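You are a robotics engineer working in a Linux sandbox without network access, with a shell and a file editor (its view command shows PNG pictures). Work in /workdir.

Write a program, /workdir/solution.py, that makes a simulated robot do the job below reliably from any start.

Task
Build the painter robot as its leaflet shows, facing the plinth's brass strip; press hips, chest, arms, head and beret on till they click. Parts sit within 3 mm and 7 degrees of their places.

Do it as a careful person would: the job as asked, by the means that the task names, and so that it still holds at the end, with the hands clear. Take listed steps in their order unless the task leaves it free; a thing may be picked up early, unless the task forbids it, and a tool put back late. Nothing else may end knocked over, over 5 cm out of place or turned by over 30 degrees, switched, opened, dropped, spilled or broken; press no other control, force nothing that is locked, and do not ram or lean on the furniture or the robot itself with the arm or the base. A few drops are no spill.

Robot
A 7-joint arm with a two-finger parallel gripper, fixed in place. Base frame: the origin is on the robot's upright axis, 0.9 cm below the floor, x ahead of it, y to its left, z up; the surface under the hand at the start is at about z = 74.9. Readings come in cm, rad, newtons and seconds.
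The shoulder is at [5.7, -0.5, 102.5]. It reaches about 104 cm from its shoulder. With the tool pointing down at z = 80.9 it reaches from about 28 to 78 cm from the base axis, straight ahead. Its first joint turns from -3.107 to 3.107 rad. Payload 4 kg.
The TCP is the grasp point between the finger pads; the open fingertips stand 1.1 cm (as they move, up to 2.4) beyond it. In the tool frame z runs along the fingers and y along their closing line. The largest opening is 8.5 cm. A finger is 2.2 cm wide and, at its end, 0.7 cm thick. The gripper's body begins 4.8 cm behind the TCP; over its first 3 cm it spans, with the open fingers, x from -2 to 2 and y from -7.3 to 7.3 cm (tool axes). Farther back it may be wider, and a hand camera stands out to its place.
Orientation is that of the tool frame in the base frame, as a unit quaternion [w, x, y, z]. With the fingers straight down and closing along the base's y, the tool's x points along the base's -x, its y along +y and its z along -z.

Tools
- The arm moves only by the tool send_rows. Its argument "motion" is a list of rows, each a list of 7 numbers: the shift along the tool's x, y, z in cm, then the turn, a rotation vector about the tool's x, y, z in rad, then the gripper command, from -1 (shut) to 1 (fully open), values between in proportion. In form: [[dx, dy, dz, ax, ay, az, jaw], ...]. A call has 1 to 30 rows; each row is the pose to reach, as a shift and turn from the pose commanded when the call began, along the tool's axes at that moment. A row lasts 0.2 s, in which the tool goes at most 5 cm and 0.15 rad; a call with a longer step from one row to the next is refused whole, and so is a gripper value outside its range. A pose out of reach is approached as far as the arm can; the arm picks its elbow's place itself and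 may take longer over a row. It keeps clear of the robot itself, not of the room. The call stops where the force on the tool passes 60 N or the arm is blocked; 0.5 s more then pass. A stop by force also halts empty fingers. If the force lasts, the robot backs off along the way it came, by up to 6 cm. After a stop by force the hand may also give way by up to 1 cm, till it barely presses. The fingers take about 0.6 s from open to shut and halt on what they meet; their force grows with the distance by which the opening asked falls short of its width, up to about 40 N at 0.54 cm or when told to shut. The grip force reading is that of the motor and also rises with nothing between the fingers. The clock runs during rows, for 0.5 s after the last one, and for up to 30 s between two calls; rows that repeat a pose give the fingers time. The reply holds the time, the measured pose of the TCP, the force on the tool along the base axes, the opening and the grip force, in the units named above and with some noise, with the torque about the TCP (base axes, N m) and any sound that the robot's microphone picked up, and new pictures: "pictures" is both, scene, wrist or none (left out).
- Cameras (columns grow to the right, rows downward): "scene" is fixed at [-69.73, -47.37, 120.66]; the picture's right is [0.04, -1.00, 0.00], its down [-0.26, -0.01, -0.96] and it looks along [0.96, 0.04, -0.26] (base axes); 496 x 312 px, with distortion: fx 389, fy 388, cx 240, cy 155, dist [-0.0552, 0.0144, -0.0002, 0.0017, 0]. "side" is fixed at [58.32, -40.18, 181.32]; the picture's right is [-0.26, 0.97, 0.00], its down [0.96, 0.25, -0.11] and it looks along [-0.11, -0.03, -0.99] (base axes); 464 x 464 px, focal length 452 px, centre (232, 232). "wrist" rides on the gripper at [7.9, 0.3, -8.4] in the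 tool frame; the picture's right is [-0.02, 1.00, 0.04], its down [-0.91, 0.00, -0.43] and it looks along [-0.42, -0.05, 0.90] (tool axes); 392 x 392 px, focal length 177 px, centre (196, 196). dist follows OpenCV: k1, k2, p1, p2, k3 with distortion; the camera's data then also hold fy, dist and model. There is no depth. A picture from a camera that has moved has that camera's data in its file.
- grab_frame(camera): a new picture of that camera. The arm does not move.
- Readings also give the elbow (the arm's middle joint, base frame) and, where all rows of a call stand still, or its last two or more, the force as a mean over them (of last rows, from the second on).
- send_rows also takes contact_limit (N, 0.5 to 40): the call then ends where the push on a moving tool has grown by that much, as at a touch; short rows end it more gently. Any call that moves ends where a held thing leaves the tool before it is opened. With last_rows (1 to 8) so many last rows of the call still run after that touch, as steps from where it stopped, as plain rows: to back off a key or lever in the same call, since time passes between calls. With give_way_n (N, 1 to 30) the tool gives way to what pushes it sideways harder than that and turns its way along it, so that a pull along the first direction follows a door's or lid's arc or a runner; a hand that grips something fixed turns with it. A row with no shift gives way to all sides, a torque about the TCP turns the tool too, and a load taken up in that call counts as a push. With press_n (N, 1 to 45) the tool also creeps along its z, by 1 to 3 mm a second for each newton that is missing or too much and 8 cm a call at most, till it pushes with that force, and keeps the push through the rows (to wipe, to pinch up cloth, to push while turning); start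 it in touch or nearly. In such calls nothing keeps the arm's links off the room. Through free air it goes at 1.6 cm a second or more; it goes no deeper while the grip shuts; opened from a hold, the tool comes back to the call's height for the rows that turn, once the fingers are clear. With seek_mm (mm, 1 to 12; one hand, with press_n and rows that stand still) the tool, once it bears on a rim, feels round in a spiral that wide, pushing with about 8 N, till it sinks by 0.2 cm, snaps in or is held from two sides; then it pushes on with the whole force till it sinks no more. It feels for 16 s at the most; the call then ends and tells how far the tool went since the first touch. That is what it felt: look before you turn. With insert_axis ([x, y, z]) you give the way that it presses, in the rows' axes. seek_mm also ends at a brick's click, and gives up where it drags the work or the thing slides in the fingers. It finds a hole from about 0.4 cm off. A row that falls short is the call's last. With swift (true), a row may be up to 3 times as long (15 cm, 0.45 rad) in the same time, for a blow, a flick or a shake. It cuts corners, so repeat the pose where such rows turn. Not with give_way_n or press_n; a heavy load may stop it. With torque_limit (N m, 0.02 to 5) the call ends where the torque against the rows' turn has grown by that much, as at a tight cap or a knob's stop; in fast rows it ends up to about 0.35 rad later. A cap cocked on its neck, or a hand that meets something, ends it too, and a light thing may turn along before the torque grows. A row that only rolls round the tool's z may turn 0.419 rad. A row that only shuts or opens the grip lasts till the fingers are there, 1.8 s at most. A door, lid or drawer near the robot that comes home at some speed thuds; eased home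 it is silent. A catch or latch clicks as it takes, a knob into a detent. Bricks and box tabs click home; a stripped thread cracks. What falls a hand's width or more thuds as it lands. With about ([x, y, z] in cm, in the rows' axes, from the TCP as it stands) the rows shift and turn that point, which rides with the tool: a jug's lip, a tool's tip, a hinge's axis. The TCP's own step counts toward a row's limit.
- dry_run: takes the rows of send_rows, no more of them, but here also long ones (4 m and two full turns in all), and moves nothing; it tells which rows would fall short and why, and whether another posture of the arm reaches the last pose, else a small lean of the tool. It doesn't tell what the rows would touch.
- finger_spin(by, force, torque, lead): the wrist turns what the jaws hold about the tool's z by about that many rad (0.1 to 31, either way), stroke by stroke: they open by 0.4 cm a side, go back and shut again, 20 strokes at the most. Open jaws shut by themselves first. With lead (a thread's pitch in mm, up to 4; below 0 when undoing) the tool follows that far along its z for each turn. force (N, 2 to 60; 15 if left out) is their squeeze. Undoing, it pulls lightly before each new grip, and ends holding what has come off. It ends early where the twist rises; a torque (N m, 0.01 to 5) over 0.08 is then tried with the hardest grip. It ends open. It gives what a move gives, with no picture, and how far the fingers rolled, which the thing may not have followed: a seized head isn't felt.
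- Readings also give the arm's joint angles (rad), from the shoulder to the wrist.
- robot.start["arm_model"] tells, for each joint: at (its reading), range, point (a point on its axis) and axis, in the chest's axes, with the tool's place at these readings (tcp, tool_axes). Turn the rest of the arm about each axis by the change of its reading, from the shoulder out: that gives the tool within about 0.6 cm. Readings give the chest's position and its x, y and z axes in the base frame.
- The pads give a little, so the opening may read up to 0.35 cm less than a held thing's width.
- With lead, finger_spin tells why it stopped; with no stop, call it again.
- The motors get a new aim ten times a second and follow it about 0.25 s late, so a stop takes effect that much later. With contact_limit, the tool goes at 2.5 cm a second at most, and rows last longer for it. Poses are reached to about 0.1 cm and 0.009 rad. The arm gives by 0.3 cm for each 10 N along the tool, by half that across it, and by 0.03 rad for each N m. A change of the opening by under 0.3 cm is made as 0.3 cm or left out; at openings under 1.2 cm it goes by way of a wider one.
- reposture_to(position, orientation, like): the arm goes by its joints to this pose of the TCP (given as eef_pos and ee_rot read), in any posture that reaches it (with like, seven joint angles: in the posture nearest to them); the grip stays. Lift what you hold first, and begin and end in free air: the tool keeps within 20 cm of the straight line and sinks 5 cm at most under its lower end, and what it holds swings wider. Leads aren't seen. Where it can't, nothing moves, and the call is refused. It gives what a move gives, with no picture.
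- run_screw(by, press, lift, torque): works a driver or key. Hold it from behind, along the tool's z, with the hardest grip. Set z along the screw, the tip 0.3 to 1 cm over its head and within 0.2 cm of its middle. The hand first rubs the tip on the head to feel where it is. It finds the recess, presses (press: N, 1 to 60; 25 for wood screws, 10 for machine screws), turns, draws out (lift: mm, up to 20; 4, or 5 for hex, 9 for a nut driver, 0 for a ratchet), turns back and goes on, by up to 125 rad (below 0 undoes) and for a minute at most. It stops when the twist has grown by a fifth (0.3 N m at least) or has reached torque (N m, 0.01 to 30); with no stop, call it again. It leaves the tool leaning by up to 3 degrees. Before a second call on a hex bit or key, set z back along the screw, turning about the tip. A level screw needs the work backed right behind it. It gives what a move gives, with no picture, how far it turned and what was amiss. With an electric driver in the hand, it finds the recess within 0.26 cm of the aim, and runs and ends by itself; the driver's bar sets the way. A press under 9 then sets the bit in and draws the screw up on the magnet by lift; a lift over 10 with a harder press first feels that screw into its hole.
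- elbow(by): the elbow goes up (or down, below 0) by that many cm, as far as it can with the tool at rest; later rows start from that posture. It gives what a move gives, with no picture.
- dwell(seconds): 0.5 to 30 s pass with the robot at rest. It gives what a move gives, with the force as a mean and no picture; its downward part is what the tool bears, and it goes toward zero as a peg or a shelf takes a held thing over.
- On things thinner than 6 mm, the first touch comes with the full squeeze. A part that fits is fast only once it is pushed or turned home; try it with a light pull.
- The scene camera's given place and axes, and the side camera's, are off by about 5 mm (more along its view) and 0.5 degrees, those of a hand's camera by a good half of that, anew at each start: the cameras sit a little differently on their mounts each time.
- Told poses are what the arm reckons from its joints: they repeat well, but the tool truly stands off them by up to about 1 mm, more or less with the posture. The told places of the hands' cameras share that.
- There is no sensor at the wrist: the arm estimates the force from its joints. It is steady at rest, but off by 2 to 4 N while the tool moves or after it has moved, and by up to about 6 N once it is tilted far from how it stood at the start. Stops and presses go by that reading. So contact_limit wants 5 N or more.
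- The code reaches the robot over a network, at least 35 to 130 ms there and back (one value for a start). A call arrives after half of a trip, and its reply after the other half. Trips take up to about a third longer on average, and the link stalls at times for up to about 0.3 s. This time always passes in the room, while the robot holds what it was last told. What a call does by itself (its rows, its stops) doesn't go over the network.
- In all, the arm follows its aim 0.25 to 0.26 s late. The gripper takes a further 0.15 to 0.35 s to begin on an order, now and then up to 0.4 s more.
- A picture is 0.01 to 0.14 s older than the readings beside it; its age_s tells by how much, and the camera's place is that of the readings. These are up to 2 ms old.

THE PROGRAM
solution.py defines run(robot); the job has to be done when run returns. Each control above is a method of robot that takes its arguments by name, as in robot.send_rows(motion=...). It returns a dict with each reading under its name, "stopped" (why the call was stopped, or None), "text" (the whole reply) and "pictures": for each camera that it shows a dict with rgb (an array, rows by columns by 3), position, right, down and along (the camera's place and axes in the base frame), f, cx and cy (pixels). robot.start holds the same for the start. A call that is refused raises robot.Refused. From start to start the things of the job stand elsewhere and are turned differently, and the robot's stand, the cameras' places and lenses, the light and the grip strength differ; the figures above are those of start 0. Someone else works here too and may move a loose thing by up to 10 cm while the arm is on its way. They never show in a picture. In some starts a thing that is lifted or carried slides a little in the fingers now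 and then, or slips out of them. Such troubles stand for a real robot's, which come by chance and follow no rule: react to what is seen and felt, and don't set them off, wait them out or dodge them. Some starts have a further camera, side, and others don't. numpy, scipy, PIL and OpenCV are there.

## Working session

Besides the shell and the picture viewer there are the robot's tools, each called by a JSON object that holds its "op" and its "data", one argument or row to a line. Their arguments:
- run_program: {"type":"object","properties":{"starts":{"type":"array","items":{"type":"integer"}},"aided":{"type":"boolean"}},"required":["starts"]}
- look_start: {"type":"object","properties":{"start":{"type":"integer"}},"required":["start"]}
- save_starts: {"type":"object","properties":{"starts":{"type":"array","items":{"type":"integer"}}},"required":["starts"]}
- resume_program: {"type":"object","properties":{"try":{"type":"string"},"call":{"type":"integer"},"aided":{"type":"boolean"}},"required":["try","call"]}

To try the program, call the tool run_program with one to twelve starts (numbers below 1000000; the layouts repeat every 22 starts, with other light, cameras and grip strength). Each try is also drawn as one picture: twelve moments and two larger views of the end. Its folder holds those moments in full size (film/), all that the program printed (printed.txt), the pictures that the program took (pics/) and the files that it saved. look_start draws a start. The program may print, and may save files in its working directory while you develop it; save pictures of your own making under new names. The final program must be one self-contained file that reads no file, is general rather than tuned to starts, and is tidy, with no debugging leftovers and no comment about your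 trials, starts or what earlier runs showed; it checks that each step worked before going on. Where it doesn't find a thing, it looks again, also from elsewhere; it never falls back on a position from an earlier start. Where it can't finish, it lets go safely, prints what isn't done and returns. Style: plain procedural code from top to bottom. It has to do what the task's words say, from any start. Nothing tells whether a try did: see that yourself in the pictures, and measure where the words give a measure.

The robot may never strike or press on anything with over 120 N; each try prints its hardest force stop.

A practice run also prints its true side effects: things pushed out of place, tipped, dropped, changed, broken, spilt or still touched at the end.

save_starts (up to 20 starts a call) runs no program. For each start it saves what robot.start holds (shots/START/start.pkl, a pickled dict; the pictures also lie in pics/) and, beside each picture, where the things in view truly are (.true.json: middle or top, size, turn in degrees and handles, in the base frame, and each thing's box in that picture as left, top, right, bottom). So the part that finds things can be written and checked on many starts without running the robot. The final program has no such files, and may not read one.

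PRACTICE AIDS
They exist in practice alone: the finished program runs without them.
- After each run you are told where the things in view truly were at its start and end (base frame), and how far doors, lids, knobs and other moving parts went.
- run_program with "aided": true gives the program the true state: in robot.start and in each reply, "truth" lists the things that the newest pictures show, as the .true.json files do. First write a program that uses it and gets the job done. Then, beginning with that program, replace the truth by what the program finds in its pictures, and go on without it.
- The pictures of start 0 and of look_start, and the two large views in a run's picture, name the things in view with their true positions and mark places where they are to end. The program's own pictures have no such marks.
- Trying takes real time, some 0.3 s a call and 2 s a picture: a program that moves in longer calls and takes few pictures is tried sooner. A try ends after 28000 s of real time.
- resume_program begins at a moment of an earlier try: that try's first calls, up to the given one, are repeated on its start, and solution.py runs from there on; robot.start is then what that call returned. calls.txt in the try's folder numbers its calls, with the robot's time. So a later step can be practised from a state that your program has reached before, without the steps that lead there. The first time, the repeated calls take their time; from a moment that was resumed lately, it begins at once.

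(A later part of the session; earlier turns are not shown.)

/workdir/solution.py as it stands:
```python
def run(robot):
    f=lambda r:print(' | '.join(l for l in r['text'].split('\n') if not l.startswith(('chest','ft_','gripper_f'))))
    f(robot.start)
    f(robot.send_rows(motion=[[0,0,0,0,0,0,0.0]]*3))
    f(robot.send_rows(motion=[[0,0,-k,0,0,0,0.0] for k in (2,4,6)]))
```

```bash
cd /workdir && cat src/25_colour.py src/30_vision.py src/35_recognise.py
```

```text
# ---------------------------------------------------------------- colours

# Hue, its leeway (degrees), least and most saturation, least brightness; the table is white.
PAINTS = {RED: (4, 16, 0.42, 2, 0.2), BLUE: (223, 18, 0.3, 2, 0.1), TEAL: (180, 19, 0.3, 2, 0.1),
          ORANGE: (36, 12, 0.58, 2, 0.35), YELLOW: (49, 10, 0.55, 2, 0.5),
          PURPLE: (283, 24, 0.4, 2, 0.15), CREAM: (45, 22, 0.09, 0.62, 0.4),
          WOOD: (38, 12, 0.2, 0.8, 0.45), BRASS: (41, 15, 0.4, 2, 0.15)}


def ramp(value, middle, width):
    return np.clip((value - middle) / width + 0.5, 0, 1)


def develop(view, white):
    """Adds to a view how much each pixel looks like each paint."""
    balanced = (view.rgb / white).astype(np.float32)
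    hue, saturation, value = cv2.split(cv2.cvtColor(balanced, cv2.COLOR_RGB2HSV))
    view.shade = balanced
    view.like = np.zeros((HAND + 1,) + hue.shape, np.float32)
    for colour, (middle, leeway, least, most, darkest) in PAINTS.items():
        view.like[colour] = (ramp(abs(wrap(hue - middle, 360)), leeway, -8)
                             * ramp(saturation, least, 0.04 + 0.3 * least)
                             * ramp(saturation, most, -0.15) * ramp(value, darkest, 0.1)
                             * ramp(saturation * value, min(least, 0.15), 0.08))
    view.like[BLACK] = ramp(value, 0.55, -0.4) * ramp(saturation * value, 0.17, -0.1)
    view.like[HOLE] = ramp(value, 0.7, -0.4)
    view.like[STEEL] = ramp(saturation, 0.45, -0.2)
    return view


# ---------------------------------------------------------------- outlines


def project(view, points):
    local = (points - view.T[:3, 3]) @ view.T[:3, :3]
    depth = local[..., 2]
    return local[..., :2] / np.maximum(depth, 1e-3)[..., None] * view.f + view.centre, depth


def rays(view, pixels):
    flat = (np.asarray(pixels, float) - view.centre) / view.f
    return unit(np.concatenate([flat, np.ones_like(flat[..., :1])], -1) @ view.T[:3, :3].T)


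def on_plane(view, pixels, height):
    ways = rays(view, pixels)
    return view.T[:3, 3] + ways * (height - view.T[2, 3]) / np.minimum(ways[..., 2:], -0.02)


def sample(image, pixels):
    """The image's values at an (n, m, 2) array of pixel places."""
    return cv2.remap(image, pixels.astype(np.float32), None, cv2.INTER_LINEAR,
                     borderMode=cv2.BORDER_REPLICATE)


def cast(origin, ways, bodies):
    """Distance, colour, body number and piece number of what each ray meets first."""
    reach = np.full(len(ways), np.inf)
    hit = np.full((len(ways), 3), -1)
    for b, (solids, T) in enumerate(bodies):
        start = (origin - T[:3, 3]) @ T[:3, :3]
        local = ways @ T[:3, :3]
        for k, piece in enumerate(solids):
            offset = piece.middle - start
            near = np.flatnonzero(offset @ offset - np.maximum(local @ offset, 0) ** 2
                                  < piece.radius ** 2)
            if not len(near):
                continue
            slope = local[near] @ piece.planes[:, :3].T + 1e-12
            t = -(piece.planes[:, :3] @ start + piece.planes[:, 3]) / slope
            enter = np.where(slope < 0, t, -np.inf).max(1)
            leave = np.where(slope > 0, t, np.inf).min(1)
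            first = (enter < leave) & (enter > 0) & (enter < reach[near])
            reach[near[first]] = enter[first]
            hit[near[first]] = piece.colour, b, k
    return reach, hit[:, 0], hit[:, 1], hit[:, 2]


def outline(view, solids, T, others, count=160):
    """Points on the colour edges of a body that the view should show."""
    rings = []
    for k, piece in enumerate(solids):
        pixels, depth = project(view, apply(T, piece.points))
        if depth.min() > 1.5:
            ring = cv2.convexHull(pixels.astype(np.float32), returnPoints=False)[:, 0]
            ring = np.append(ring, ring[0])
            sides = np.diff(pixels[ring], axis=0)
            rings.append((k, piece.points[ring], sides, np.r_[0, np.cumsum(norm(sides, axis=1))]))
    step = max(1.2, sum(ring[3][-1] for ring in rings) / count)
    points, normals, pieces = [np.zeros((0, 3))], [np.zeros((0, 2))], [np.zeros(0, int)]
    for k, corners, sides, run in rings:
        at = np.arange(step / 2, run[-1], step)
        i = np.searchsorted(run, at) - 1
        share = ((at - run[i]) / (run[i + 1] - run[i]))[:, None]
        points.append(corners[i] * (1 - share) + corners[i + 1] * share)
        normals.append(unit(sides[i, ::-1] * (1, -1)))
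        pieces.append(np.full(len(at), k))
    points, normals, pieces = map(np.concatenate, (points, normals, pieces))
    world = apply(T, points)
    pixels = project(view, world)[0]
    n = len(points)
    probes = np.r_[pixels - 0.8 * normals, pixels + 1.2 * normals]
    reach, colour, body, piece = cast(view.T[:3, 3], rays(view, probes), [(solids, T)] + others)
    hidden = (reach[n:] < norm(world - view.T[:3, 3], axis=1) - 0.7) & (body[n:] > 0)
    keep = (body[:n] == 0) & (piece[:n] == pieces) & (colour[:n] != colour[n:]) & ~hidden
    keep &= ((pixels > 3) & (pixels < view.size - 4)).all(1)
    return Record(points=points[keep], pixels=pixels[keep], normals=normals[keep],
                  inner=colour[:n][keep], outer=colour[n:][keep], step=step)


def find_edges(view, line, window):
    """For each outline point: how far out its edge truly lies (pixels), and how clear it is."""
    offsets = np.arange(-window - 2.5, window + 2.6, 0.5)
    grid = line.pixels[:, None] + line.normals[:, None] * offsets[:, None]
    shade = sample(view.shade, grid)
    like = np.zeros(grid.shape[:2], np.float32)
    for colour in np.unique(line.inner):
        rows = line.inner == colour
        like[rows] = sample(view.like[colour], grid[rows])
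    at = np.arange(5, len(offsets) - 5)
    inside = (like[:, at - 2] + like[:, at - 3] + like[:, at - 5]) / 3
    outside = (like[:, at + 2] + like[:, at + 3] + like[:, at + 5]) / 3
    jump = shade[:, at + 3] - shade[:, at - 3]
    slope = norm(shade[:, at + 1] - shade[:, at - 1], axis=2)
    sharp = np.minimum(slope, 0.8 * norm(jump, axis=2))
    fits = inside * (1.15 - outside)
    dark = np.isin(line.inner, (HOLE, BLACK)) & (line.outer != HAND)
    fits[line.inner == HOLE] = 0.8
    fits[dark] *= jump[dark].sum(2) > 0
    merit = fits * sharp / (sharp + 0.12) * np.exp(-0.5 * (offsets[at] / (1.1 * window)) ** 2)
    best = merit.argmax(1)
    rows = np.arange(len(best))
    along = np.einsum('nmc,nc->nm', np.diff(shade, axis=1), unit(jump[rows, best]))
    middles = offsets[:-1] + 0.25
    found = offsets[at][best]
    for _ in range(3):
        weight = np.maximum(along, 0) * np.clip(1.75 - abs(middles - found[:, None]), 0, 0.5)
        found = (weight @ middles + 1e-9 * found) / (weight.sum(1) + 1e-9)
    clear = fits[rows, best] * sharp[rows, best] / (sharp[rows, best] + 0.06)
    return found, np.clip((clear - 0.06) / 0.4, 0, 1)


def edge_slopes(view, world, normals):
    """How far each outline point moves along its normal (pixels) for each cm in the room."""
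    local = (world - view.T[:3, 3]) @ view.T[:3, :3]
    towards = -(normals * local[:, :2]).sum(1) / local[:, 2]
    return (np.c_[normals, towards] * view.f / local[:, 2:]) @ view.T[:3, :3].T


# ---------------------------------------------------------------- recognising and measuring

ON_TABLE = np.array([1.0, 1.0, 0.03, 0.002, 0.002, 0.5])
ANY_WAY = np.array([1.0, 1.0, 1.0, 0.3, 0.3, 0.3])
MAIN_COLOUR = {'plinth': BLACK, 'boot': RED, 'leg': BLUE, 'hips': TEAL, 'ring': BLACK,
               'chest': TEAL, 'fist': BLUE, 'palm': BLUE, 'collar': ORANGE, 'head': CREAM,
               'beret': RED, 'pot': PURPLE, 'brush': ORANGE, 'stand': WOOD}


def bodies_of(things):
    return [(SOLIDS[thing.kind], thing.T) for thing in things]


def in_the_way(view, T, things):
    """The hand, and those of some things that may hide or border a body in a view."""
    way = unit(T[:3, 3] - view.T[:3, 3])
    return [view.hand] + bodies_of([
        thing for thing in things if norm(np.cross(place_of(thing) - view.T[:3, 3], way)) < 13])


def edge_terms(view, solids, T, others, window, count=160):
    line = outline(view, solids, T, others, count)
    if not len(line.points):
        return np.zeros((0, 3)), np.zeros((0, 3)), np.zeros(0), np.zeros(0)
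    miss, clear = find_edges(view, line, window)
    world = apply(T, line.points)
    telling = ~(np.isin(line.inner, (BLACK, HOLE)) & np.isin(line.outer, (BLACK, HAND)))
    return (world[telling], edge_slopes(view, world, line.normals)[telling], miss[telling],
            (clear / (1 + (4 * miss / window) ** 2))[telling])


def fit(views, solids, T, leeway, things, windows=(6, 4, 3, 2, 2), start=None):
    """The pose near T at which a body's outline lies best on the edges in the views."""
    pivot = np.mean([piece.middle for piece in solids], axis=0)
    now = T if start is None else start
    for window in windows:
        about = apply(now, pivot)
        H = np.diag(1 / leeway ** 2)
        g = H @ np.r_[apply(T, pivot) - about, turn_of(T @ inv(now))]
        for view in views:
            world, slopes, miss, weight = edge_terms(view, solids, now,
                                                     in_the_way(view, now, things), window)
            J = np.c_[slopes, np.cross(world - about, slopes)]
            weight = weight * (2 / window) ** 2
            H, g = H + J.T @ (J * weight[:, None]), g + J.T @ (weight * miss)
        now = nudged(now, np.linalg.solve(H, g), about)
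    return now


def judge(views, kind, T, things):
    """How well the views bear out a part at a pose: its colours, its edges, and in all."""
    rows = []
    for view in views:
        others = in_the_way(view, T, things)
        pixels, depth = project(view, apply(T, skin(kind)))
        low, high = np.maximum(pixels.min(0), 0), np.minimum(pixels.max(0), view.size - 1)
        if depth.min() < 2 or (high - low).min() < 1:
            continue
        grid = np.stack(np.meshgrid(*np.linspace(low, high, 26).T), -1).reshape(-1, 2)
        _, colour, body, _ = cast(view.T[:3, 3], rays(view, grid), [(SOLIDS[kind], T)] + others)
        column, row = np.round(grid[body == 0]).astype(int).T
        cell = (high - low).prod() / 25 ** 2 * (depth.mean() / view.f) ** 2
        weight = edge_terms(view, SOLIDS[kind], T, others, 4, 120)[3]
        rows.append((len(row) * cell, view.like[colour[body == 0], row, column].sum() * cell,
                     len(weight), weight.sum()))
    area, painted, length, edged = np.sum(rows + [(1e-6, 0, 3, 0)], axis=0)
    colours, edges = painted / area, edged / length
    return Record(kind=kind, T=T, colours=colours, edges=edges, quality=colours * edges,
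                  merit=(painted - 0.45 * area) / max(len(rows), 1) * (0.3 + edges))


@functools.lru_cache(maxsize=None)
def aspects(kind):
    """For many lines of sight: coloured points spread over what shows of a part, and its area."""
    k = np.arange(150) + 0.5
    height, angle = 1 - k / 75, k * 2.39996
    ways = np.c_[np.sqrt(1 - height ** 2)[:, None] * np.c_[np.cos(angle), np.sin(angle)], height]
    found = []
    for way in ways:
        across = unit(np.cross(way, (0.3, 0.5, 0.8)))
        axes = np.array([across, np.cross(way, across)])
        flat = (skin(kind) - centre_of(kind)) @ axes.T
        grid = np.stack(np.meshgrid(*np.linspace(flat.min(0), flat.max(0), 22).T), -1)
        eye = centre_of(kind) - 60 * way
        sights = unit(60 * way + grid.reshape(-1, 2) @ axes)
        reach, colour, body, _ = cast(eye, sights, [(SOLIDS[kind], np.eye(4))])
        hits = np.flatnonzero(body == 0)
        some = hits[np.linspace(0, len(hits) - 1, 70).astype(int)]
        found.append((eye + sights[some] * reach[some, None], colour[some],
                      len(hits) * np.ptp(flat, axis=0).prod() / 21 ** 2))
    return (ways, *map(np.array, zip(*found)))


def cover(view, bodies, margin):
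    """The pixels that some bodies take up in a view."""
    mask = np.zeros(view.rgb.shape[:2], np.uint8)
    for solids, T in bodies:
        for piece in solids:
            pixels, depth = project(view, apply(T, piece.points))
            if (depth > 0.5).sum() > 2:
                cv2.fillConvexPoly(mask, cv2.convexHull(np.round(pixels[depth > 0.5]).astype(
                    np.int32)), 1)
    return cv2.dilate(mask, np.ones((2 * margin + 1,) * 2, np.uint8)) > 0


def pixels_at(view, points, masked):
    """Rows and columns of points in a view, and which of them it shows."""
    pixels, depth = project(view, points)
    column, row = np.moveaxis(np.clip(pixels + 0.5, 0, view.size - 1).astype(int), -1, 0)
    inside = (depth > 2) & (pixels.min(-1) > 0) & (pixels < view.size - 1).all(-1)
    return row, column, inside & ~masked[row, column]


def guesses(views, masks, kind, place, count):
    """The poses of a part lying near a place that best match the colours in the views."""
    ways, points, colours, areas = aspects(kind)
    shifts = np.mgrid[-3:4, -3:4, :1].reshape(3, -1).T * np.sqrt(areas.max()) / 7
    found = []
    for rest in rests(kind):
        yaws = [0] if kind in ROUND and abs(rest.T[2, 2]) > 0.99 else np.arange(24) * PI / 12
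        poses = np.array([pose(place, Z * yaw) @ rest.T for yaw in yaws])
        score = 0
        for view, mask in zip(views, masks):
            n = ((unit(place - view.T[:3, 3]) @ poses[:, :3, :3]) @ ways.T).argmax(1)
            world = points[n] @ np.swapaxes(poses[:, :3, :3], 1, 2) + poses[:, None, :3, 3]
            row, column, shown = pixels_at(view, world + shifts[:, None, None], mask)
            score = score + ((view.like[colours[n], row, column] - 0.45) * shown).mean(2) * areas[n]
        best = score.max(0)
        found += [(best[k] * (1 if rest.firm else 0.9), pose(shifts[score[:, k].argmax()]) @ poses[k])
                  for k in np.flatnonzero((best >= np.roll(best, 1)) & (best >= np.roll(best, -1)))]
    found.sort(key=lambda guess: -guess[0])
    return [T for score, T in found[:count] if score > max(0.7 * found[0][0], 0)]


def best_views(views, place, count):
    """Near views of a place, from directions as different as there are."""
    left = [view for view in views if pixels_at(view, place + Z, view.blocked)[2]]
    chosen = []
    while left and len(chosen) < count:
        ways = [unit(view.T[:3, 3] - place) for view in chosen]
        merits = [min([0.6] + [norm(unit(view.T[:3, 3] - place) - way) for way in ways])
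                  / norm(view.T[:3, 3] - place) ** 2 for view in left]
        chosen.append(left.pop(int(np.argmax(merits))))
    return chosen


def colour_patches(views, masks, colours, middle, radius):
    """Places at a level where the views agree on a colour."""
    steps = np.arange(-radius, radius, 0.4)
    grid = np.stack(np.meshgrid(steps, steps, [0]), -1)[:, :, 0] + middle
    votes, count = np.zeros((len(colours),) + grid.shape[:2]), 0
    for view, mask in zip(views, masks):
        row, column, shown = pixels_at(view, grid, mask)
        votes += view.like[colours][:, row, column] * shown
        count = count + shown
    for colour, share in zip(colours, votes / np.maximum(count, min(len(views), 2.5))):
        labels, number = ndimage.label(ndimage.binary_fill_holes(share > 0.52))
        depth = ndimage.distance_transform_edt(labels)
        for k, window in enumerate(ndimage.find_objects(labels)):
            inside = labels[window] == k + 1
            if inside.sum() > 1 and inside.sum() < 1600:
                yield colour, np.average(grid[window][inside], 0, depth[window][inside]), inside.sum() * 0.16


def recognise(views, kinds, middle, radius, known):
    """Parts of the given kinds that lie round a place at its level, apart from the known ones."""
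    found, tried = [], []
    colours = sorted({MAIN_COLOUR[kind] for kind in kinds})
    for height in (0.8, 0.8, 3.2):
        masks = [view.blocked | cover(view, bodies_of(known + found), 1) for view in views]
        offers = []
        for colour, place, area in colour_patches(views, masks, colours, middle + Z * height, radius):
            place[2] = middle[2]
            near = best_views(views, place, 3)
            if len(near) < min(len(views), 2) or any(
                    colour == other and norm(place - spot) < 0.7 for other, spot in tried):
                continue
            tried.append((colour, place))
            hidden = [mask for view in near for other, mask in zip(views, masks) if other is view]
            for kind in kinds:
                if MAIN_COLOUR[kind] == colour and 0.02 < area / aspects(kind)[3].max() < 3:
                    offers += [judge(near, kind, fit(near, SOLIDS[kind], T, ON_TABLE, known + found),
                                     known + found) for T in guesses(near, hidden, kind, place, 4)]
        for offer in sorted(offers, key=lambda offer: -offer.merit):
            if offer.quality > 0.3 and not any(overlap(offer, other) for other in known + found):
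                found.append(offer)
    return found


def overlap(one, other):
    """Whether two things would take up the same room."""
    if {one.kind, other.kind} == {'brush', 'stand'} or norm(one.T[:3, 3] - other.T[:3, 3]) > 15:
        return False
    for a, b in ((one, other), (other, one)):
        points = apply(inv(b.T) @ a.T, 0.8 * skin(a.kind) + 0.2 * centre_of(a.kind))
        depth = np.min([(points @ piece.planes[:, :3].T + piece.planes[:, 3]).max(1)
                        for piece in SOLIDS[b.kind]], axis=0)
        if (depth < 0).mean() > 0.15:
            return True
    return False
```

```bash
cd /workdir && cat src/40_arm.py src/45_plan.py
```

```text
# ---------------------------------------------------------------- reach and room

UPPER_ARM, FOREARM, WRIST = 42.07, 31.43, 30.95
DOWN = np.diag([1.0, -1.0, -1.0, 1.0])


def raised(T, height):
    return pose(Z * height) @ T


def bearing(bot, place):
    return np.arctan2(place[1] - bot.shoulder[1], place[0] - bot.shoulder[0])


def posture(bot, T):
    """Joint angles that reach a tool pose, or each of many, with the elbow up."""
    wrist = T[..., :3, 3] - WRIST * T[..., :3, 2] - bot.shoulder
    bend = ((wrist ** 2).sum(-1) - UPPER_ARM ** 2 - FOREARM ** 2) / (2 * UPPER_ARM * FOREARM)
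    q1, q4 = np.arctan2(wrist[..., 1], wrist[..., 0]), np.arccos(np.clip(bend, -1, 1))
    q2 = (np.arctan2(norm(wrist[..., :2], axis=-1), wrist[..., 2])
          - np.arctan2(FOREARM * np.sin(q4), UPPER_ARM + FOREARM * np.cos(q4)))
    forearm = Rotation.from_euler('ZY', np.stack([q1, q2 + q4], -1)).as_matrix()
    M = np.swapaxes(forearm, -1, -2) @ T[..., :3, :3]
    return np.stack([q1, q2, 0 * q1, q4, -np.arctan2(M[..., 1, 2], M[..., 0, 2]),
                     np.arccos(np.clip(M[..., 2, 2], -1, 1)),
                     np.arctan2(M[..., 2, 1], M[..., 2, 0])], -1)


def tool_pose(bot, q):
    return (pose(bot.shoulder, Z * q[0]) @ spin(Y, q[1]) @ pose(Z * UPPER_ARM, Y * q[3])
            @ pose(Z * FOREARM, -Z * q[4]) @ spin(Y, q[5]) @ pose(Z * WRIST, Z * (PI - q[6])))


def strain(bot, T):
    """How awkward a tool pose, or each of many, is for the arm; infinite if out of reach."""
    q1, _, _, q4, q5, q6, q7 = abs(posture(bot, T)).T
    cost = (0.06 * q7 ** 2 + 2 * np.maximum(q7 - 2.2, 0) + 3 * np.maximum(0.65 - q4, 0)
            + 2 * np.maximum(0.6 - q6, 0))
    fine = (q1 < 2.9) & (q4 > 0.36) & (q4 < 2.45) & (q5 < 1.9) & (q6 > 0.25) & (q6 < 1.95)
    return np.where(fine & (q7 < 2.75), cost, np.inf)


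@functools.lru_cache(maxsize=None)
def hand_boxes(width, gap):
    """Boxes round the hand and the sweep of its fingers, in tool x, |y| and z."""
    inner, outer, tip, back = width / 2, gap / 2, tip_of(width), tip_of(gap)
    spans = np.array([[span(1.1), (inner + 0.12, outer + 0.7), (back - 3.8, tip)],
                      [span(0.9), (inner + 0.7, outer + 1.3), (back - 3.8, tip - 0.2)],
                      [span(1.4), (inner + 0.12, outer + 1.7), (back - 5.0, tip - 3.7)],
                      [span(2.0), (inner + 0.3, outer + 3.1), (-7.0, tip - 4.7)],
                      [span(2.0), span(max(6.7, outer + 3.1)), (-9.0, -4.8)],
                      [span(3.9), span(3.9), (-14.0, -7.8)],
                      [(3.8, 10.5), span(1.9), (-14.0, -7.6)],
                      [(-6.0, -3.3), span(1.9), (-11.0, -7.0)],
                      [(-4.5, 8.7), span(4.7), (-22.0, -13.5)],
                      [span(5.5), span(5.5), (-36.0, -22.0)]])
    return spans.mean(2), np.ptp(spans, axis=2) / 2


def hand_corners(width, gap):
    middles, halves = hand_boxes(width, gap)
    corners = middles[:, None] + halves[:, None] * list(itertools.product((-1, 1), repeat=3))
    return np.r_[corners, corners * (1, -1, 1)].reshape(-1, 3)


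def room_for_hand(T, width, gap, points):
    """The distance from the hand at a pose to the nearest of some points, up to 4 cm."""
    local = (points - T[:3, 3]) @ T[:3, :3]
    local[:, 1] = abs(local[:, 1])
    local = local[(abs(local[:, 0] - 2) < 12.5) & (local[:, 1] < 11.5) & (local[:, 2] < 6.5)]
    room = 4.0
    for middle, half in zip(*hand_boxes(width, gap)):
        x, y, z = (abs(local - middle) - half).T
        room = np.maximum(np.maximum(x, y), z).min(initial=room)
    return room


def room_for_arm(bot, T, width, gap, points):
    q = posture(bot, T)
    along = spin(Z, q[0])[:3, :3] @ spin(Y, q[1] + q[3])[:3, 2]
    high = points[points[:, 2] > bot.table + 10] - (T[:3, 3] - WRIST * T[:3, 2])
    aside = norm(high - np.clip(high @ along, -FOREARM, 0)[:, None] * along, axis=1)
    return min(room_for_hand(T, width, gap, points), aside.min(initial=99) - 6)


def surroundings(bot, without=None):
    return np.concatenate([np.zeros((0, 3))] + [
        apply(thing.T, skin(thing.kind)) for thing in bot.things
        if thing is not without and thing is not bot.held])


def room_in_passing(bot, T, points):
    """The room that the arm and what it holds have at a pose, the table included."""
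    gap = round(min(bot.gap, 8.5), 1)
    room = min(room_for_arm(bot, T, gap, gap, points),
               apply(T, hand_corners(gap, gap))[:, 2].min() - bot.table)
    if bot.held:
        own = skin(bot.held.kind)
        local = apply(inv(T @ bot.hold), points)
        beyond = np.maximum(own.min(0) - local, local - own.max(0)).max(1)
        room = min(beyond.min(initial=room), apply(T @ bot.hold, own)[:, 2].min() - bot.table)
    return room


# ---------------------------------------------------------------- moving


class Trouble(Exception):
    """A step did not go as it should."""


class Slipped(Trouble):
    """The part is no longer between the fingers."""


def take_in(bot, reply):
    w, x, y, z = reply['ee_rot']
    bot.T = pose(reply['eef_pos'], Rotation.from_quat([x, y, z, w]).as_rotvec())
    bot.joints, bot.gap = np.array(reply['joint angles']), reply['finger_gap']
    bot.force = np.array(reply['force'])
    bot.stopped, bot.text = reply.get('stopped') or '', reply['text']
    bot.clicked |= any(line.startswith('heard') and ('snap' in line or 'click' in line)
                       for line in bot.text.splitlines())


def check_hold(bot):
    if bot.held:
        bot.held.T = bot.T @ bot.hold
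        if 'left the tool' in bot.text or bot.gap < 0.6 * bot.width:
            raise Slipped('the %s slipped from the fingers' % bot.held.kind)


def apart(A, B):
    return norm(A[:3, 3] - B[:3, 3]) + 7 * norm(A[:3, :3] - B[:3, :3])


def follow(bot, poses, **options):
    """Sends the tool through poses, keeping track of the pose that is commanded."""
    for first in range(0, len(poses), 30):
        part = poses[first:first + 30]
        steps = [inv(bot.aim) @ T for T in part]
        rows = [[*map(float, S[:3, 3]), *map(float, turn_of(S)), bot.jaw] for S in steps]
        take_in(bot, bot.robot.send_rows(motion=rows, **options))
        if "row's line" in bot.text:
            bot.aim = min((between(A, B, share) for A, B in zip([bot.aim] + part, part)
                           for share in np.linspace(0, 1, 11)), key=lambda T: apart(T, bot.T))
        else:
            bot.aim = bot.T if bot.stopped or 'press_n' in options else part[-1]
        check_hold(bot)
        if bot.stopped:
            break


def paced(corners, step):
    """Rows along a chain of poses, none longer than the step, eased at both ends."""
    run = np.cumsum([0] + [max(norm(B[:3, 3] - A[:3, 3]) / step, norm(turn_of(inv(A) @ B)) / 0.13)
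                           + 1e-6 for A, B in zip(corners, corners[1:])])
    count = int(run[-1]) + 1
    shares = np.cumsum([0.4] + [1] * count + [0.4] if count > 1 and step > 1 else [1] * count)
    at = np.interp(shares / shares[-1] * run[-1], run, np.arange(len(run)))
    index = np.minimum(at.astype(int), len(run) - 2)
    return [between(corners[i], corners[i + 1], a - i) for a, i in zip(at, index)]


def move(bot, *corners, step=3.5):
    follow(bot, paced([bot.aim, *corners], step))
    if bot.stopped:
        raise Trouble('the arm ' + bot.stopped)


def feel(bot, T, step=0.3, limit=6.0):
    """Moves straight towards a pose; tells whether something was met on the way."""
    for attempt in range(6):
        before = bot.T
        follow(bot, paced([bot.aim, T], step if not attempt else min(step, 0.15)),
               contact_limit=limit)
        if not bot.stopped or (attempt and apart(before, bot.T) < 0.15):
            break
    return bool(bot.stopped)


def set_jaw(bot, gap):
    bot.jaw = float(np.clip(gap / 4.25 - 1, -1, 1))
    follow(bot, [bot.aim])


def swing_to(bot, T):
    x, y, z, w = Rotation.from_matrix(T[:3, :3]).as_quat().tolist()
    take_in(bot, bot.robot.reposture_to(position=T[:3, 3].tolist(), orientation=[w, x, y, z],
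                                        like=np.clip(posture(bot, T), -3, 3).tolist()))
    bot.aim = bot.T if bot.stopped else T
    check_hold(bot)


def lifted_to(bot, T, height):
    """A pose raised to a height, and drawn in as far as the arm's reach asks."""
    T = raised(T, max(height - T[2, 3], 0))
    wrist = T[:3, 3] - WRIST * T[:3, 2] - bot.shoulder
    excess = norm(wrist[:2]) - np.sqrt(max(72.4 ** 2 - wrist[2] ** 2, 400))
    return pose(-unit(wrist * (1, 1, 0)) * max(excess, 0)) @ T


def travel(bot, T):
    """Goes to a pose by a way that passes over everything known."""
    points = np.r_[surroundings(bot), bot.clutter]
    first, last = posture(bot, bot.aim), posture(bot, T)
    count = int(max(abs(last - first).max() / 0.12, norm(T[:3, 3] - bot.aim[:3, 3]) / 2)) + 2
    way = [tool_pose(bot, q) for q in np.linspace(first, last, count)]
    ends = [room_in_passing(bot, end, points) - 0.1 for end in (bot.aim, T)]
    needs = [min(2.5, ends[0] + apart(W, way[0]) / 3, ends[1] + apart(W, T) / 3) for W in way]
    for height in np.r_[0, np.arange(min(bot.aim[2, 3], T[2, 3]) + 2, bot.table + 44, 2)]:
        over = [lifted_to(bot, W, height) for W in way]
        if all(room_in_passing(bot, W, points) > need for W, need in zip(over, needs)):
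            break
    up = [lifted_to(bot, bot.aim, z) for z in np.arange(bot.aim[2, 3] + 3, height, 3)]
    down = [lifted_to(bot, T, z) for z in np.arange(T[2, 3] + 3, height, 3)]
    move(bot, *up, *over, *down[::-1], T)

# ---------------------------------------------------------------- choosing grips

REGRIP = 2.5


def opening(width):
    return min(width + 1.2, 8.5)


def turns_alike(kind):
    """The ways to turn a part that leave it looking the same."""
    turns = [spin(Z, a) for a in np.arange(24 if kind in ROUND else 1) * PI / 12]
    if kind in EITHER_WAY_UP:
        turns += [pose(Z * EITHER_WAY_UP[kind], Y * PI) @ T for T in turns]
    return np.array(turns)


@functools.lru_cache(maxsize=None)
def grasps(kind):
    """All tool poses in a part's frame in which the jaws can hold it."""
    found = []
    for (point, axis, width, loose, seated), side, pitch in itertools.product(
            GRIPS[kind], (-1, 1), np.arange(36) * PI / 18):
        ahead = Y if axis[2] else -Z
        frame = pose(point)
        frame[:3, :3] = np.c_[np.cross(side * axis, ahead), side * axis, ahead]
        for depth, shift in [(1.4, 0), (0.9, 0), (0.5, 0), (0.28, 0), (0.3, 0.6), (0.3, -0.6),
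                             (0.05, 0.6), (0.05, -0.6)]:
            G = frame @ spin(Y, pitch) @ pose((shift, 0, depth - tip_of(width)))
            if room_for_hand(G, width, opening(width), skin(kind)) > 0:
                shallow = 0.9 * (1.5 - depth) + 0.6 * abs(shift)
                found.append((G, width, loose + shallow, seated + shallow,
                              apply(G, hand_corners(width, opening(width)))))
    G, width, loose, seated, corners = map(np.array, zip(*found))
    spare = np.where(hand_corners(1.0, 2.0)[:, 2] > 0, 0.17, 0.8)
    return Record(G=G, width=width, loose=loose, seated=seated, corners=corners, spare=spare)


def handholds(bot, kind, T, rise, seated=False):
    """Grasp numbers, tool poses and costs with which the arm reaches a part at a pose."""
    table = grasps(kind)
    alike = T @ turns_alike(kind)
    slant = np.einsum('sa,gab->sgb', alike[:, 2, :3], table.G[:, :3, 1:3])
    base = table.seated if seated else table.loose
    level = abs(slant[..., 0]).min() + 0.1
    turn, number = np.nonzero((abs(slant[..., 0]) < level) & (slant[..., 1] < -0.55) & (base < 99))
    tools = alike[turn] @ table.G[number]
    heights = np.einsum('nca,na->nc', table.corners[number], alike[turn, 2, :3]) - table.spare
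    floor = bot.table if seated else apply(T, skin(kind))[:, 2].min()
    tilt = np.arccos(np.clip(-tools[:, 2, 2], -1, 1))
    cost = (base[number] + (2.5 if seated else 1) * (tilt + 2 * tilt ** 2)
            + np.maximum(strain(bot, tools), strain(bot, raised(tools, rise))))
    keep = (heights.min(1) + alike[turn, 2, 3] > floor) & np.isfinite(cost)
    return number[keep], tools[keep], cost[keep]


def crowding(bot, T, width, points):
    """The cost of the nearness of other things to the hand at a grasp."""
    gap = opening(width)
    room = min(room_for_arm(bot, T, width, gap, points),
               room_for_hand(raised(T, 3), width, gap, points))
    if room < 0.15:
        return np.inf
    doubt = max(2 - room_for_arm(bot, T, width, gap, bot.clutter), 0)
    return 0.8 * max(1.5 - room, 0) ** 2 + doubt ** 2


def free_spots(bot, thing):
    """A few bare places on the table, within easy reach, where a part may be set down."""
    others = np.r_[surroundings(bot, thing)[::5], bot.clutter]
    spots = bot.bare[:, :2]
    room = np.array([(norm(others[:, :2] - spot, axis=1) - 0.4 * (others[:, 2] - bot.table)).min()
                     for spot in spots])
    size = norm(skin(thing.kind) - centre_of(thing.kind), axis=1).max()
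    merit = (np.minimum(room, size + 7) + np.minimum(bot.bare[:, 2], size + 2)
             - 0.02 * (norm(spots - bot.shoulder[:2], axis=1) - 50) ** 2
             - 0.03 * norm(spots - thing.T[:2, 3], axis=1))
    chosen = []
    for k in np.argsort(-merit):
        if len(chosen) < 4 and merit[k] > merit.max() - 7 and all(
                norm(spots[k] - spot) > 6 for spot, _ in chosen):
            chosen.append((spots[k], 0.15 * (merit.max() - merit[k])))
    return chosen


def plan_grip(bot, thing, step):
    """The first carry of the cheapest chain of carries that ends with a part on its seat."""
    kind, table = thing.kind, grasps(thing.kind)
    points = surroundings(bot, thing)
    places = [thing.T, raised(seat_of(bot, step), step.slides)]
    holds = [handholds(bot, kind, places[0], 4),
             handholds(bot, kind, places[1], step.depth - step.slides + 2, True)]
    best = cheapest_chain(bot, table, holds, points)
    if not best or best.cost > 2 * REGRIP:
        for (spot, toll), rest, k in itertools.product(free_spots(bot, thing), rests(kind),
                                                      range(12)):
            if rest.firm and not (k and kind in ROUND and abs(rest.T[2, 2]) > 0.99):
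                yaw = bearing(bot, spot) + k * PI / 6
                places.append(pose([*spot, bot.table], Z * yaw) @ rest.T)
                number, tools, cost = handholds(bot, kind, places[-1], 4)
                holds.append((number, tools, cost + (REGRIP + toll) / 2))
        best = cheapest_chain(bot, table, holds, points)
    if not best:
        raise Trouble('no grip on the %s leads to its place' % step.name)
    return Record(tool=best.first, width=table.width[best.number], final=best.place == 1,
                  hold=inv(table.G[best.number]), goal=best.second @ inv(table.G[best.number]),
                  cost=best.cost)


def cheapest_chain(bot, table, holds, points):
    """Searches from place 0 to place 1, checking for room only where the search leads."""
    number, tools, cost = map(np.concatenate, zip(*holds))
    place = np.repeat(np.arange(len(holds)), [len(hold[0]) for hold in holds])
    checked = np.zeros(len(cost), bool)

    def spread(source):
        lying, held = np.full(len(holds), np.inf), np.full(len(table.G), np.inf)
        lying[source] = 0
        for _ in range(5):
            np.minimum.at(held, number, lying[place] + cost)
            np.minimum.at(lying, place, held[number] + cost)
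        return lying, held

    for _ in range(120):
        (to_lying, to_held), (from_lying, from_held) = spread(0), spread(1)
        if np.isinf(to_lying[1]):
            break
        through = cost + np.minimum(to_lying[place] + from_held[number],
                                    to_held[number] + from_lying[place])
        if checked[through < to_lying[1] + 1e-6].all():
            first = np.where(place == 0, cost + from_held[number], np.inf).argmin()
            second = np.where(number == number[first], cost + from_lying[place], np.inf).argmin()
            return Record(first=tools[first], second=tools[second], number=number[first],
                          place=place[second], cost=to_lying[1])
        through[checked] = np.inf
        for k in np.argsort(through)[:min(60, np.isfinite(through).sum())]:
            cost[k] += crowding(bot, tools[k], table.width[number[k]], points)
            checked[k] = True
    return None


def seat_of(bot, step):
    """Where a step's part belongs, going by the part that carries it."""
    below = next((other.seat for other in STEPS if other.name == step.onto), np.eye(4))
    return bot.built[step.onto].T @ inv(below) @ step.seat
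```

```bash
cd /workdir && cat src/50_look.py src/60_handle.py; cat dev.py aid.py tdet.py; cat runs/015_start20/solution.py
```

```text
# ---------------------------------------------------------------- looking


def as_view(picture, tool, gap):
    told = pose(picture['position'], turn_of(np.c_[picture['right'], picture['down'],
                                                   picture['along']]))
    view = Record(told=told, T=told, f=picture['f'], rgb=np.asarray(picture['rgb']),
                  centre=np.array([picture['cx'], picture['cy']]) - 0.5,
                  hand=(hand_solids(round(min(gap, 8.5), 1)), tool))
    view.size = np.array(view.rgb.shape[1::-1])
    view.blocked = cover(view, [view.hand], 8)
    return view

# ---------------------------------------------------------------- handling parts


def over(tool, kind, T, extra):
    """A grasp pose drawn back till the fingertips stand clear above the part."""
    way = unit(Z - tool[:3, 1] * tool[2, 1])
    top = apply(T, skin(kind))[:, 2].max()
    return pose(way * max(top + 2.6 + extra - tool[2, 3], 2.5)) @ tool


def squared(hold, planned):
    """A part's pose in the hand once the pads have centred it and turned it flat to them."""
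    axis = hold[:3, :3] @ planned[1, :3]
    middle = apply(hold @ inv(planned), Z * 1.5)
    return nudged(hold, np.r_[-Y * middle[1], np.cross(axis, Y)], middle)


def pick_up(bot, thing, plan):
    grasp = inv(thing.T) @ plan.tool
    above = over(plan.tool, thing.kind, thing.T, 1.2)
    set_jaw(bot, opening(plan.width))
    travel(bot, above)
    confirm(bot, thing)
    tool = thing.T @ grasp
    above = over(tool, thing.kind, thing.T, 0.6)
    move(bot, above)
    if feel(bot, tool, 0.4):
        if apart(bot.T, tool) > 0.6:
            move(bot, above)
            raise Trouble('the fingers met something beside the ' + thing.kind)
        move(bot, raised(bot.aim, 0.15))
    set_jaw(bot, 0)
    if abs(bot.gap - plan.width) > 0.35:
        set_jaw(bot, opening(max(plan.width, bot.gap)))
        move(bot, above)
        raise Trouble('the fingers did not get the ' + thing.kind)
    bot.held, bot.width = thing, plan.width
    bot.hold = plan.hold @ grasp @ inv(plan.hold @ grasp) @ squared(inv(bot.T) @ tool @ plan.hold,
                                                                   plan.hold)
    move(bot, raised(bot.aim, 4), step=1.2)


def let_go(bot):
    thing, bot.held = bot.held, None
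    set_jaw(bot, opening(bot.width))
    above = over(bot.aim, thing.kind, thing.T, 1.0)
    move(bot, lifted_to(bot, above, 0), step=2)


def set_down(bot, goal):
    travel(bot, raised(goal @ inv(bot.hold), 2.5))
    study_held(bot)
    tool = goal @ inv(bot.hold)
    move(bot, raised(tool, 0.8))
    feel(bot, raised(tool, -0.3), 0.15, 5)
    let_go(bot)


def height_over(bot, goal):
    return (bot.T @ bot.hold)[2, 3] - goal[2, 3]


def find_socket(bot, step, goal):
    a = np.random.uniform(0, 6.3)
    tool0 = goal @ inv(bot.hold)
    tool = pose((0.2 * np.cos(a), 0.2 * np.sin(a), 0)) @ tool0
    move(bot, raised(tool, step.depth + 0.7), step=1)
    feel(bot, raised(tool, step.depth - 0.9), 0.15, 5)
    LOG('touch', (bot.T[:3, 3] - tool0[:3, 3] - Z * step.depth).round(2), bot.stopped[:15])
    for k in range(3):
        if not bot.stopped or height_over(bot, goal) < step.depth - 0.5:
            break
        t0 = float(bot.text.split()[1])
        follow(bot, [bot.aim] * 3, press_n=10, seek_mm=4, insert_axis=(-bot.aim[2, :3]).tolist())
        LOG('seek', round(float(bot.text.split()[1]) - t0), (bot.T[:3, 3] - tool0[:3, 3] - Z * step.depth).round(2), bot.stopped[17:50], bot.force)
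        bot.stopped = 'x'
    return moved(tool, [*bot.aim[:2, 3], tool[2, 3]])


def press(bot):
    """Pushes straight down, harder and harder, till the catch clicks."""
    start = bot.aim
    for _ in range(14):
        if bot.clicked or bot.force[2] > 52:
            break
        follow(bot, [raised(bot.aim, -0.35 if bot.force[2] < 40 else -0.2)] * 2)
        LOG('press', (bot.T[:3, 3] - start[:3, 3]).round(2), bot.force, bot.clicked)
        if bot.stopped or bot.T[2, 3] < start[2, 3] - 1.0:
            break
    move(bot, moved(start, [*start[:2, 3], bot.T[2, 3] + 0.05]), step=0.8)


def press_with_fingertips(bot, thing):
    top = thing.T @ pose(Z * 2.0)
    points = surroundings(bot, thing)
    tools = [pose(top[:3, 3], Z * (bearing(bot, top[:3, 3]))) @ spin(Y, -tilt) @ spin(Z, yaw)
             @ DOWN @ pose(-Z * tip_of(0.0))
             for tilt in np.arange(0, 0.6, 0.1) for yaw in np.arange(12) * PI / 6]
    tool = min(tools, key=lambda T: strain(bot, raised(T, 2)) + 3 * (PI - lean_of(T))
               + crowding(bot, T, 0.0, points))
    set_jaw(bot, 0)
    travel(bot, raised(tool, 1.5))
    feel(bot, raised(tool, -0.5), 0.2)
    press(bot)
    move(bot, raised(bot.aim, 2))


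def put_on(bot, step, plan):
    thing = bot.held
    alike = inv(raised(seat_of(bot, step), step.slides)) @ plan.goal
    travel(bot, raised(seat_of(bot, step) @ alike @ inv(bot.hold), step.depth + 2))
    study_held(bot, bot.built[step.onto])
    goal = seat_of(bot, step) @ alike
    bot.clicked = False
    tool = find_socket(bot, step, goal)
    feel(bot, raised(tool, step.slides or -0.4), 0.3)
    LOG('seated', round(height_over(bot, goal), 2), bot.force)
    off_line = norm(apply(inv(bot.hold), Z * 1.5)[:2]) > 2
    if step.clicks and not off_line:
        press(bot)
    let_go(bot)
    thing.T = seat_of(bot, step)
    if step.clicks and off_line:
        press_with_fingertips(bot, thing)
import glob as _g, json, pickle, time, sys
_src=sorted(_g.glob('/workdir/src/*.py'))
for _f in _src: exec(compile(open(_f).read(),_f,'exec'))
from mont import mont
KIND={'maquette plinth':'plinth','robot boot':'boot','robot leg':'leg','ribbed waist ring':'ring','robot collar':'collar','tiny paint pot':'pot','tiny paintbrush':'brush','robot hip block':'hips','robot chest':'chest','robot arm with a fist':'fist','robot arm with a flat hand':'palm','robot head':'head','robot beret':'beret','brush stand':'stand'}
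def true_pose(t):
    k=KIND[t['name']]; p=np.concatenate([s.points for s in SOLIDS[k]]); lo,hi=p.min(0),p.max(0); lo[2]=0
    return pose(t['centre'])@spin(Z,np.radians(t['yaw']))@spin(X,np.radians(t['tilt']))@pose(-(lo+hi)/2)
def layout(s):
    th={}
    for f in sorted(_g.glob(f'/workdir/shots/{s%22}/pics/*.true.json')):
        for t in json.load(open(f))['things']: th[(t['name'],tuple(t['centre']))]=t
    return list(th.values())
def load(run): return pickle.load(open(f'/workdir/runs/{run}/shots.pkl','rb'))
def draw(v,bodies,s=2,gamma=0.6):
    im=cv2.resize((255*(v.rgb/255.)**gamma).astype('uint8'),None,fx=s,fy=s,interpolation=cv2.INTER_CUBIC)
    for sol,T in bodies:
        for p in sol:
            px,d=project(v,apply(T,p.points))
            if d.min()<0.5: continue
            h=cv2.convexHull(((px+0.5)*s-0.5).astype(np.float32))
            cv2.polylines(im,[np.round(h*8).astype(np.int32)],True,(0,255,0),1,cv2.LINE_AA,3)
    return im
def tool_T(r):
    q=r['ee_rot']; return pose(r['eef_pos'],Rotation.from_quat([q[1],q[2],q[3],q[0]]).as_rotvec())
def shot_view(c): return as_view(c,tool_T(c['read']),c['read']['finger_gap'])
def compare(found,truth):
    out=[];used=set()
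    for t in truth:
        k=KIND.get(t['name'])
        if not k: continue
        T=true_pose(t); c=[(norm(place_of(f)-apply(T,centre_of(k))),i) for i,f in enumerate(found) if f.kind==k]
        if not c or min(c)[0]>2.5: out.append('MISS-'+k); continue
        d,i=min(c); used.add(i); f=found[i]; a=min(norm(turn_of(inv(T)@f.T@S)) for S in turns_alike(k))
        out.append('%s %.2f'%(k[:3],f.quality)+(' ANG%.0f'%np.degrees(a) if a>0.2 else '')+(' D%.1f'%d if d>0.8 else ''))
    return ', '.join(out+['FALSE-%s %.2f %s'%(f.kind,f.quality,f.T[:2,3].round()) for i,f in enumerate(found) if i not in used])
from dev import *
from scipy.spatial import Delaunay
def truth(bot):
    out={}
    for cam in ('side','scene','wrist'):
        for t in bot.robot.grab_frame(camera=cam)['truth']: out[(t['name'],tuple(t['centre']))]=t
    return list(out.values())
def txt(bot): return ' | '.join(l for l in bot.text.split('\n') if not l.startswith(('chest','elbow','hardest','stops so','joint','ee_rot','eef_pos','ft_torque','gripper_force')))
def start(robot):
    bot=Record(robot=robot,shoulder=np.array([6,0,102.47]),held=None,clutter=np.zeros((0,3)),clicked=False,jaw=1.0)
    take_in(bot,robot.start); bot.aim=bot.T
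    bot.things=[Record(kind=KIND[t['name']],T=true_pose(t)) for t in truth(bot) if t['name'] in KIND]
    bot.built={'plinth':[t for t in bot.things if t.kind=='plinth'][0]}; bot.table=bot.built['plinth'].T[2,3]
    g=np.mgrid[-20:100:2,-90:90:2].reshape(2,-1).T; g=g[Delaunay([t.T[:2,3] for t in bot.things]).find_simplex(g)>=0]; bot.bare=np.c_[g,np.full(len(g),10.)]
    return bot
import dev
_log=open('log.txt','w')
def LOG(*a): print(*a,file=_log,flush=True)
dev.LOG=LOG
def true_of(bot,thing,tr=None):
    ts=[t for t in tr or truth(bot) if KIND.get(t['name'])==thing.kind]
    if not ts: LOG('NO TRUTH',thing.kind); return thing.T,None
    t=min(ts,key=lambda t:norm(t['centre']-place_of(thing))); T=true_pose(t)
    if thing.kind in ROUND and t['tilt']<10: T=moved(thing.T,T[:3,3]) if thing.T[2,2]>0 else moved(thing.T,T[:3,3]+Z*EITHER_WAY_UP[thing.kind])
    return T,t
def confirm(bot,thing):
    T,t=true_of(bot,thing); d=apart(T,thing.T); thing.T=T
    if d>1: raise Trouble('moved %.1f'%d)
def study_held(bot,carrier=None):
    tr=truth(bot); T,t=true_of(bot,bot.held,tr)
    LOG('held',t and (t['yaw'],t['tilt']),(T[:3,3]-bot.held.T[:3,3]).round(2),'q',bot.joints)
    if t and t['tilt'] in(0,1,2,90) and norm((T-bot.held.T)[:3,3])>0.14: bot.hold=inv(bot.T)@moved(bot.held.T,T[:3,3]); LOG('SLID')
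    if carrier: carrier.T=true_of(bot,carrier,tr)[0]; carrier.T=pose(carrier.T[:3,3],Z*np.arctan2(carrier.T[1,0],carrier.T[0,0]))
def stubs(): dev.confirm=confirm; dev.study_held=study_held
from dev import *
for s in map(int,sys.argv[1:]):
    S=load('007_start%d'%s); cs=[c for c in S if c['tag'][0] in('in','out')]
    th={}
    for c in cs:
        for t in c['truth']: th[(t['name'],tuple(t['centre']))]=t
    th=list(th.values()); tz=[t for t in th if 'plinth' in t['name']][0]['foot_top_z'][0]
    vs=[shot_view(c) for c in cs]
    w=np.median([np.median(c['rgb'][:220].reshape(-1,3),0) for c in S if c['tag'][0]=='pl'],0)
    for v in vs: develop(v,w)
    a=np.arctan2(vs[4].T[1,3],vs[4].T[0,3]-6); t0=time.time()
    found=recognise(vs,list(SOLIDS),np.array([6+40*np.cos(a),40*np.sin(a),tz]),75,[])
    print(s,'%.0fs'%(time.time()-t0),compare(found,th),flush=True)
import sys; sys.path.insert(0,'/workdir')
from aid import *
def run(robot):
    stubs(); bot=start(robot)
    move(bot,raised(bot.aim,5)); swing_to(bot,pose(bot.aim[:3,3],Z*bearing(bot,bot.aim[:3,3]))@DOWN)
    for step in STEPS:
        thing=[t for t in bot.things if t.kind==step.kind and not any(t is b for b in bot.built.values())][0]
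        for attempt in range(7):
            try:
                thing.T,t=true_of(bot,thing)
                if t and (t['tilt'] not in (0,90) or (t['tilt'] and thing.kind not in('hips','chest'))): print('odd',t); return
                plan=plan_grip(bot,thing,step); LOG('==',step.name,plan.final,plan.width,round(plan.cost,1),bot.text[:11].strip())
                pick_up(bot,thing,plan)
                if plan.final: put_on(bot,step,plan); break
                set_down(bot,plan.goal)
            except Trouble as e:
                print(step.name,e); LOG('TROUBLE',e,txt(bot),bot.T[:3,3]-Z*bot.table)
                if bot.held and not isinstance(e,Slipped): return
                bot.held=None; robot.dwell(seconds=1); LOG(true_of(bot,thing)[1])
        T,t=true_of(bot,thing); E=inv(true_of(bot,bot.built['plinth'])[0]@step.seat)@true_pose(t)
        print(step.kind,E[:3,3].round(2),t['tilt'],bot.clicked); bot.built[step.name]=thing
```

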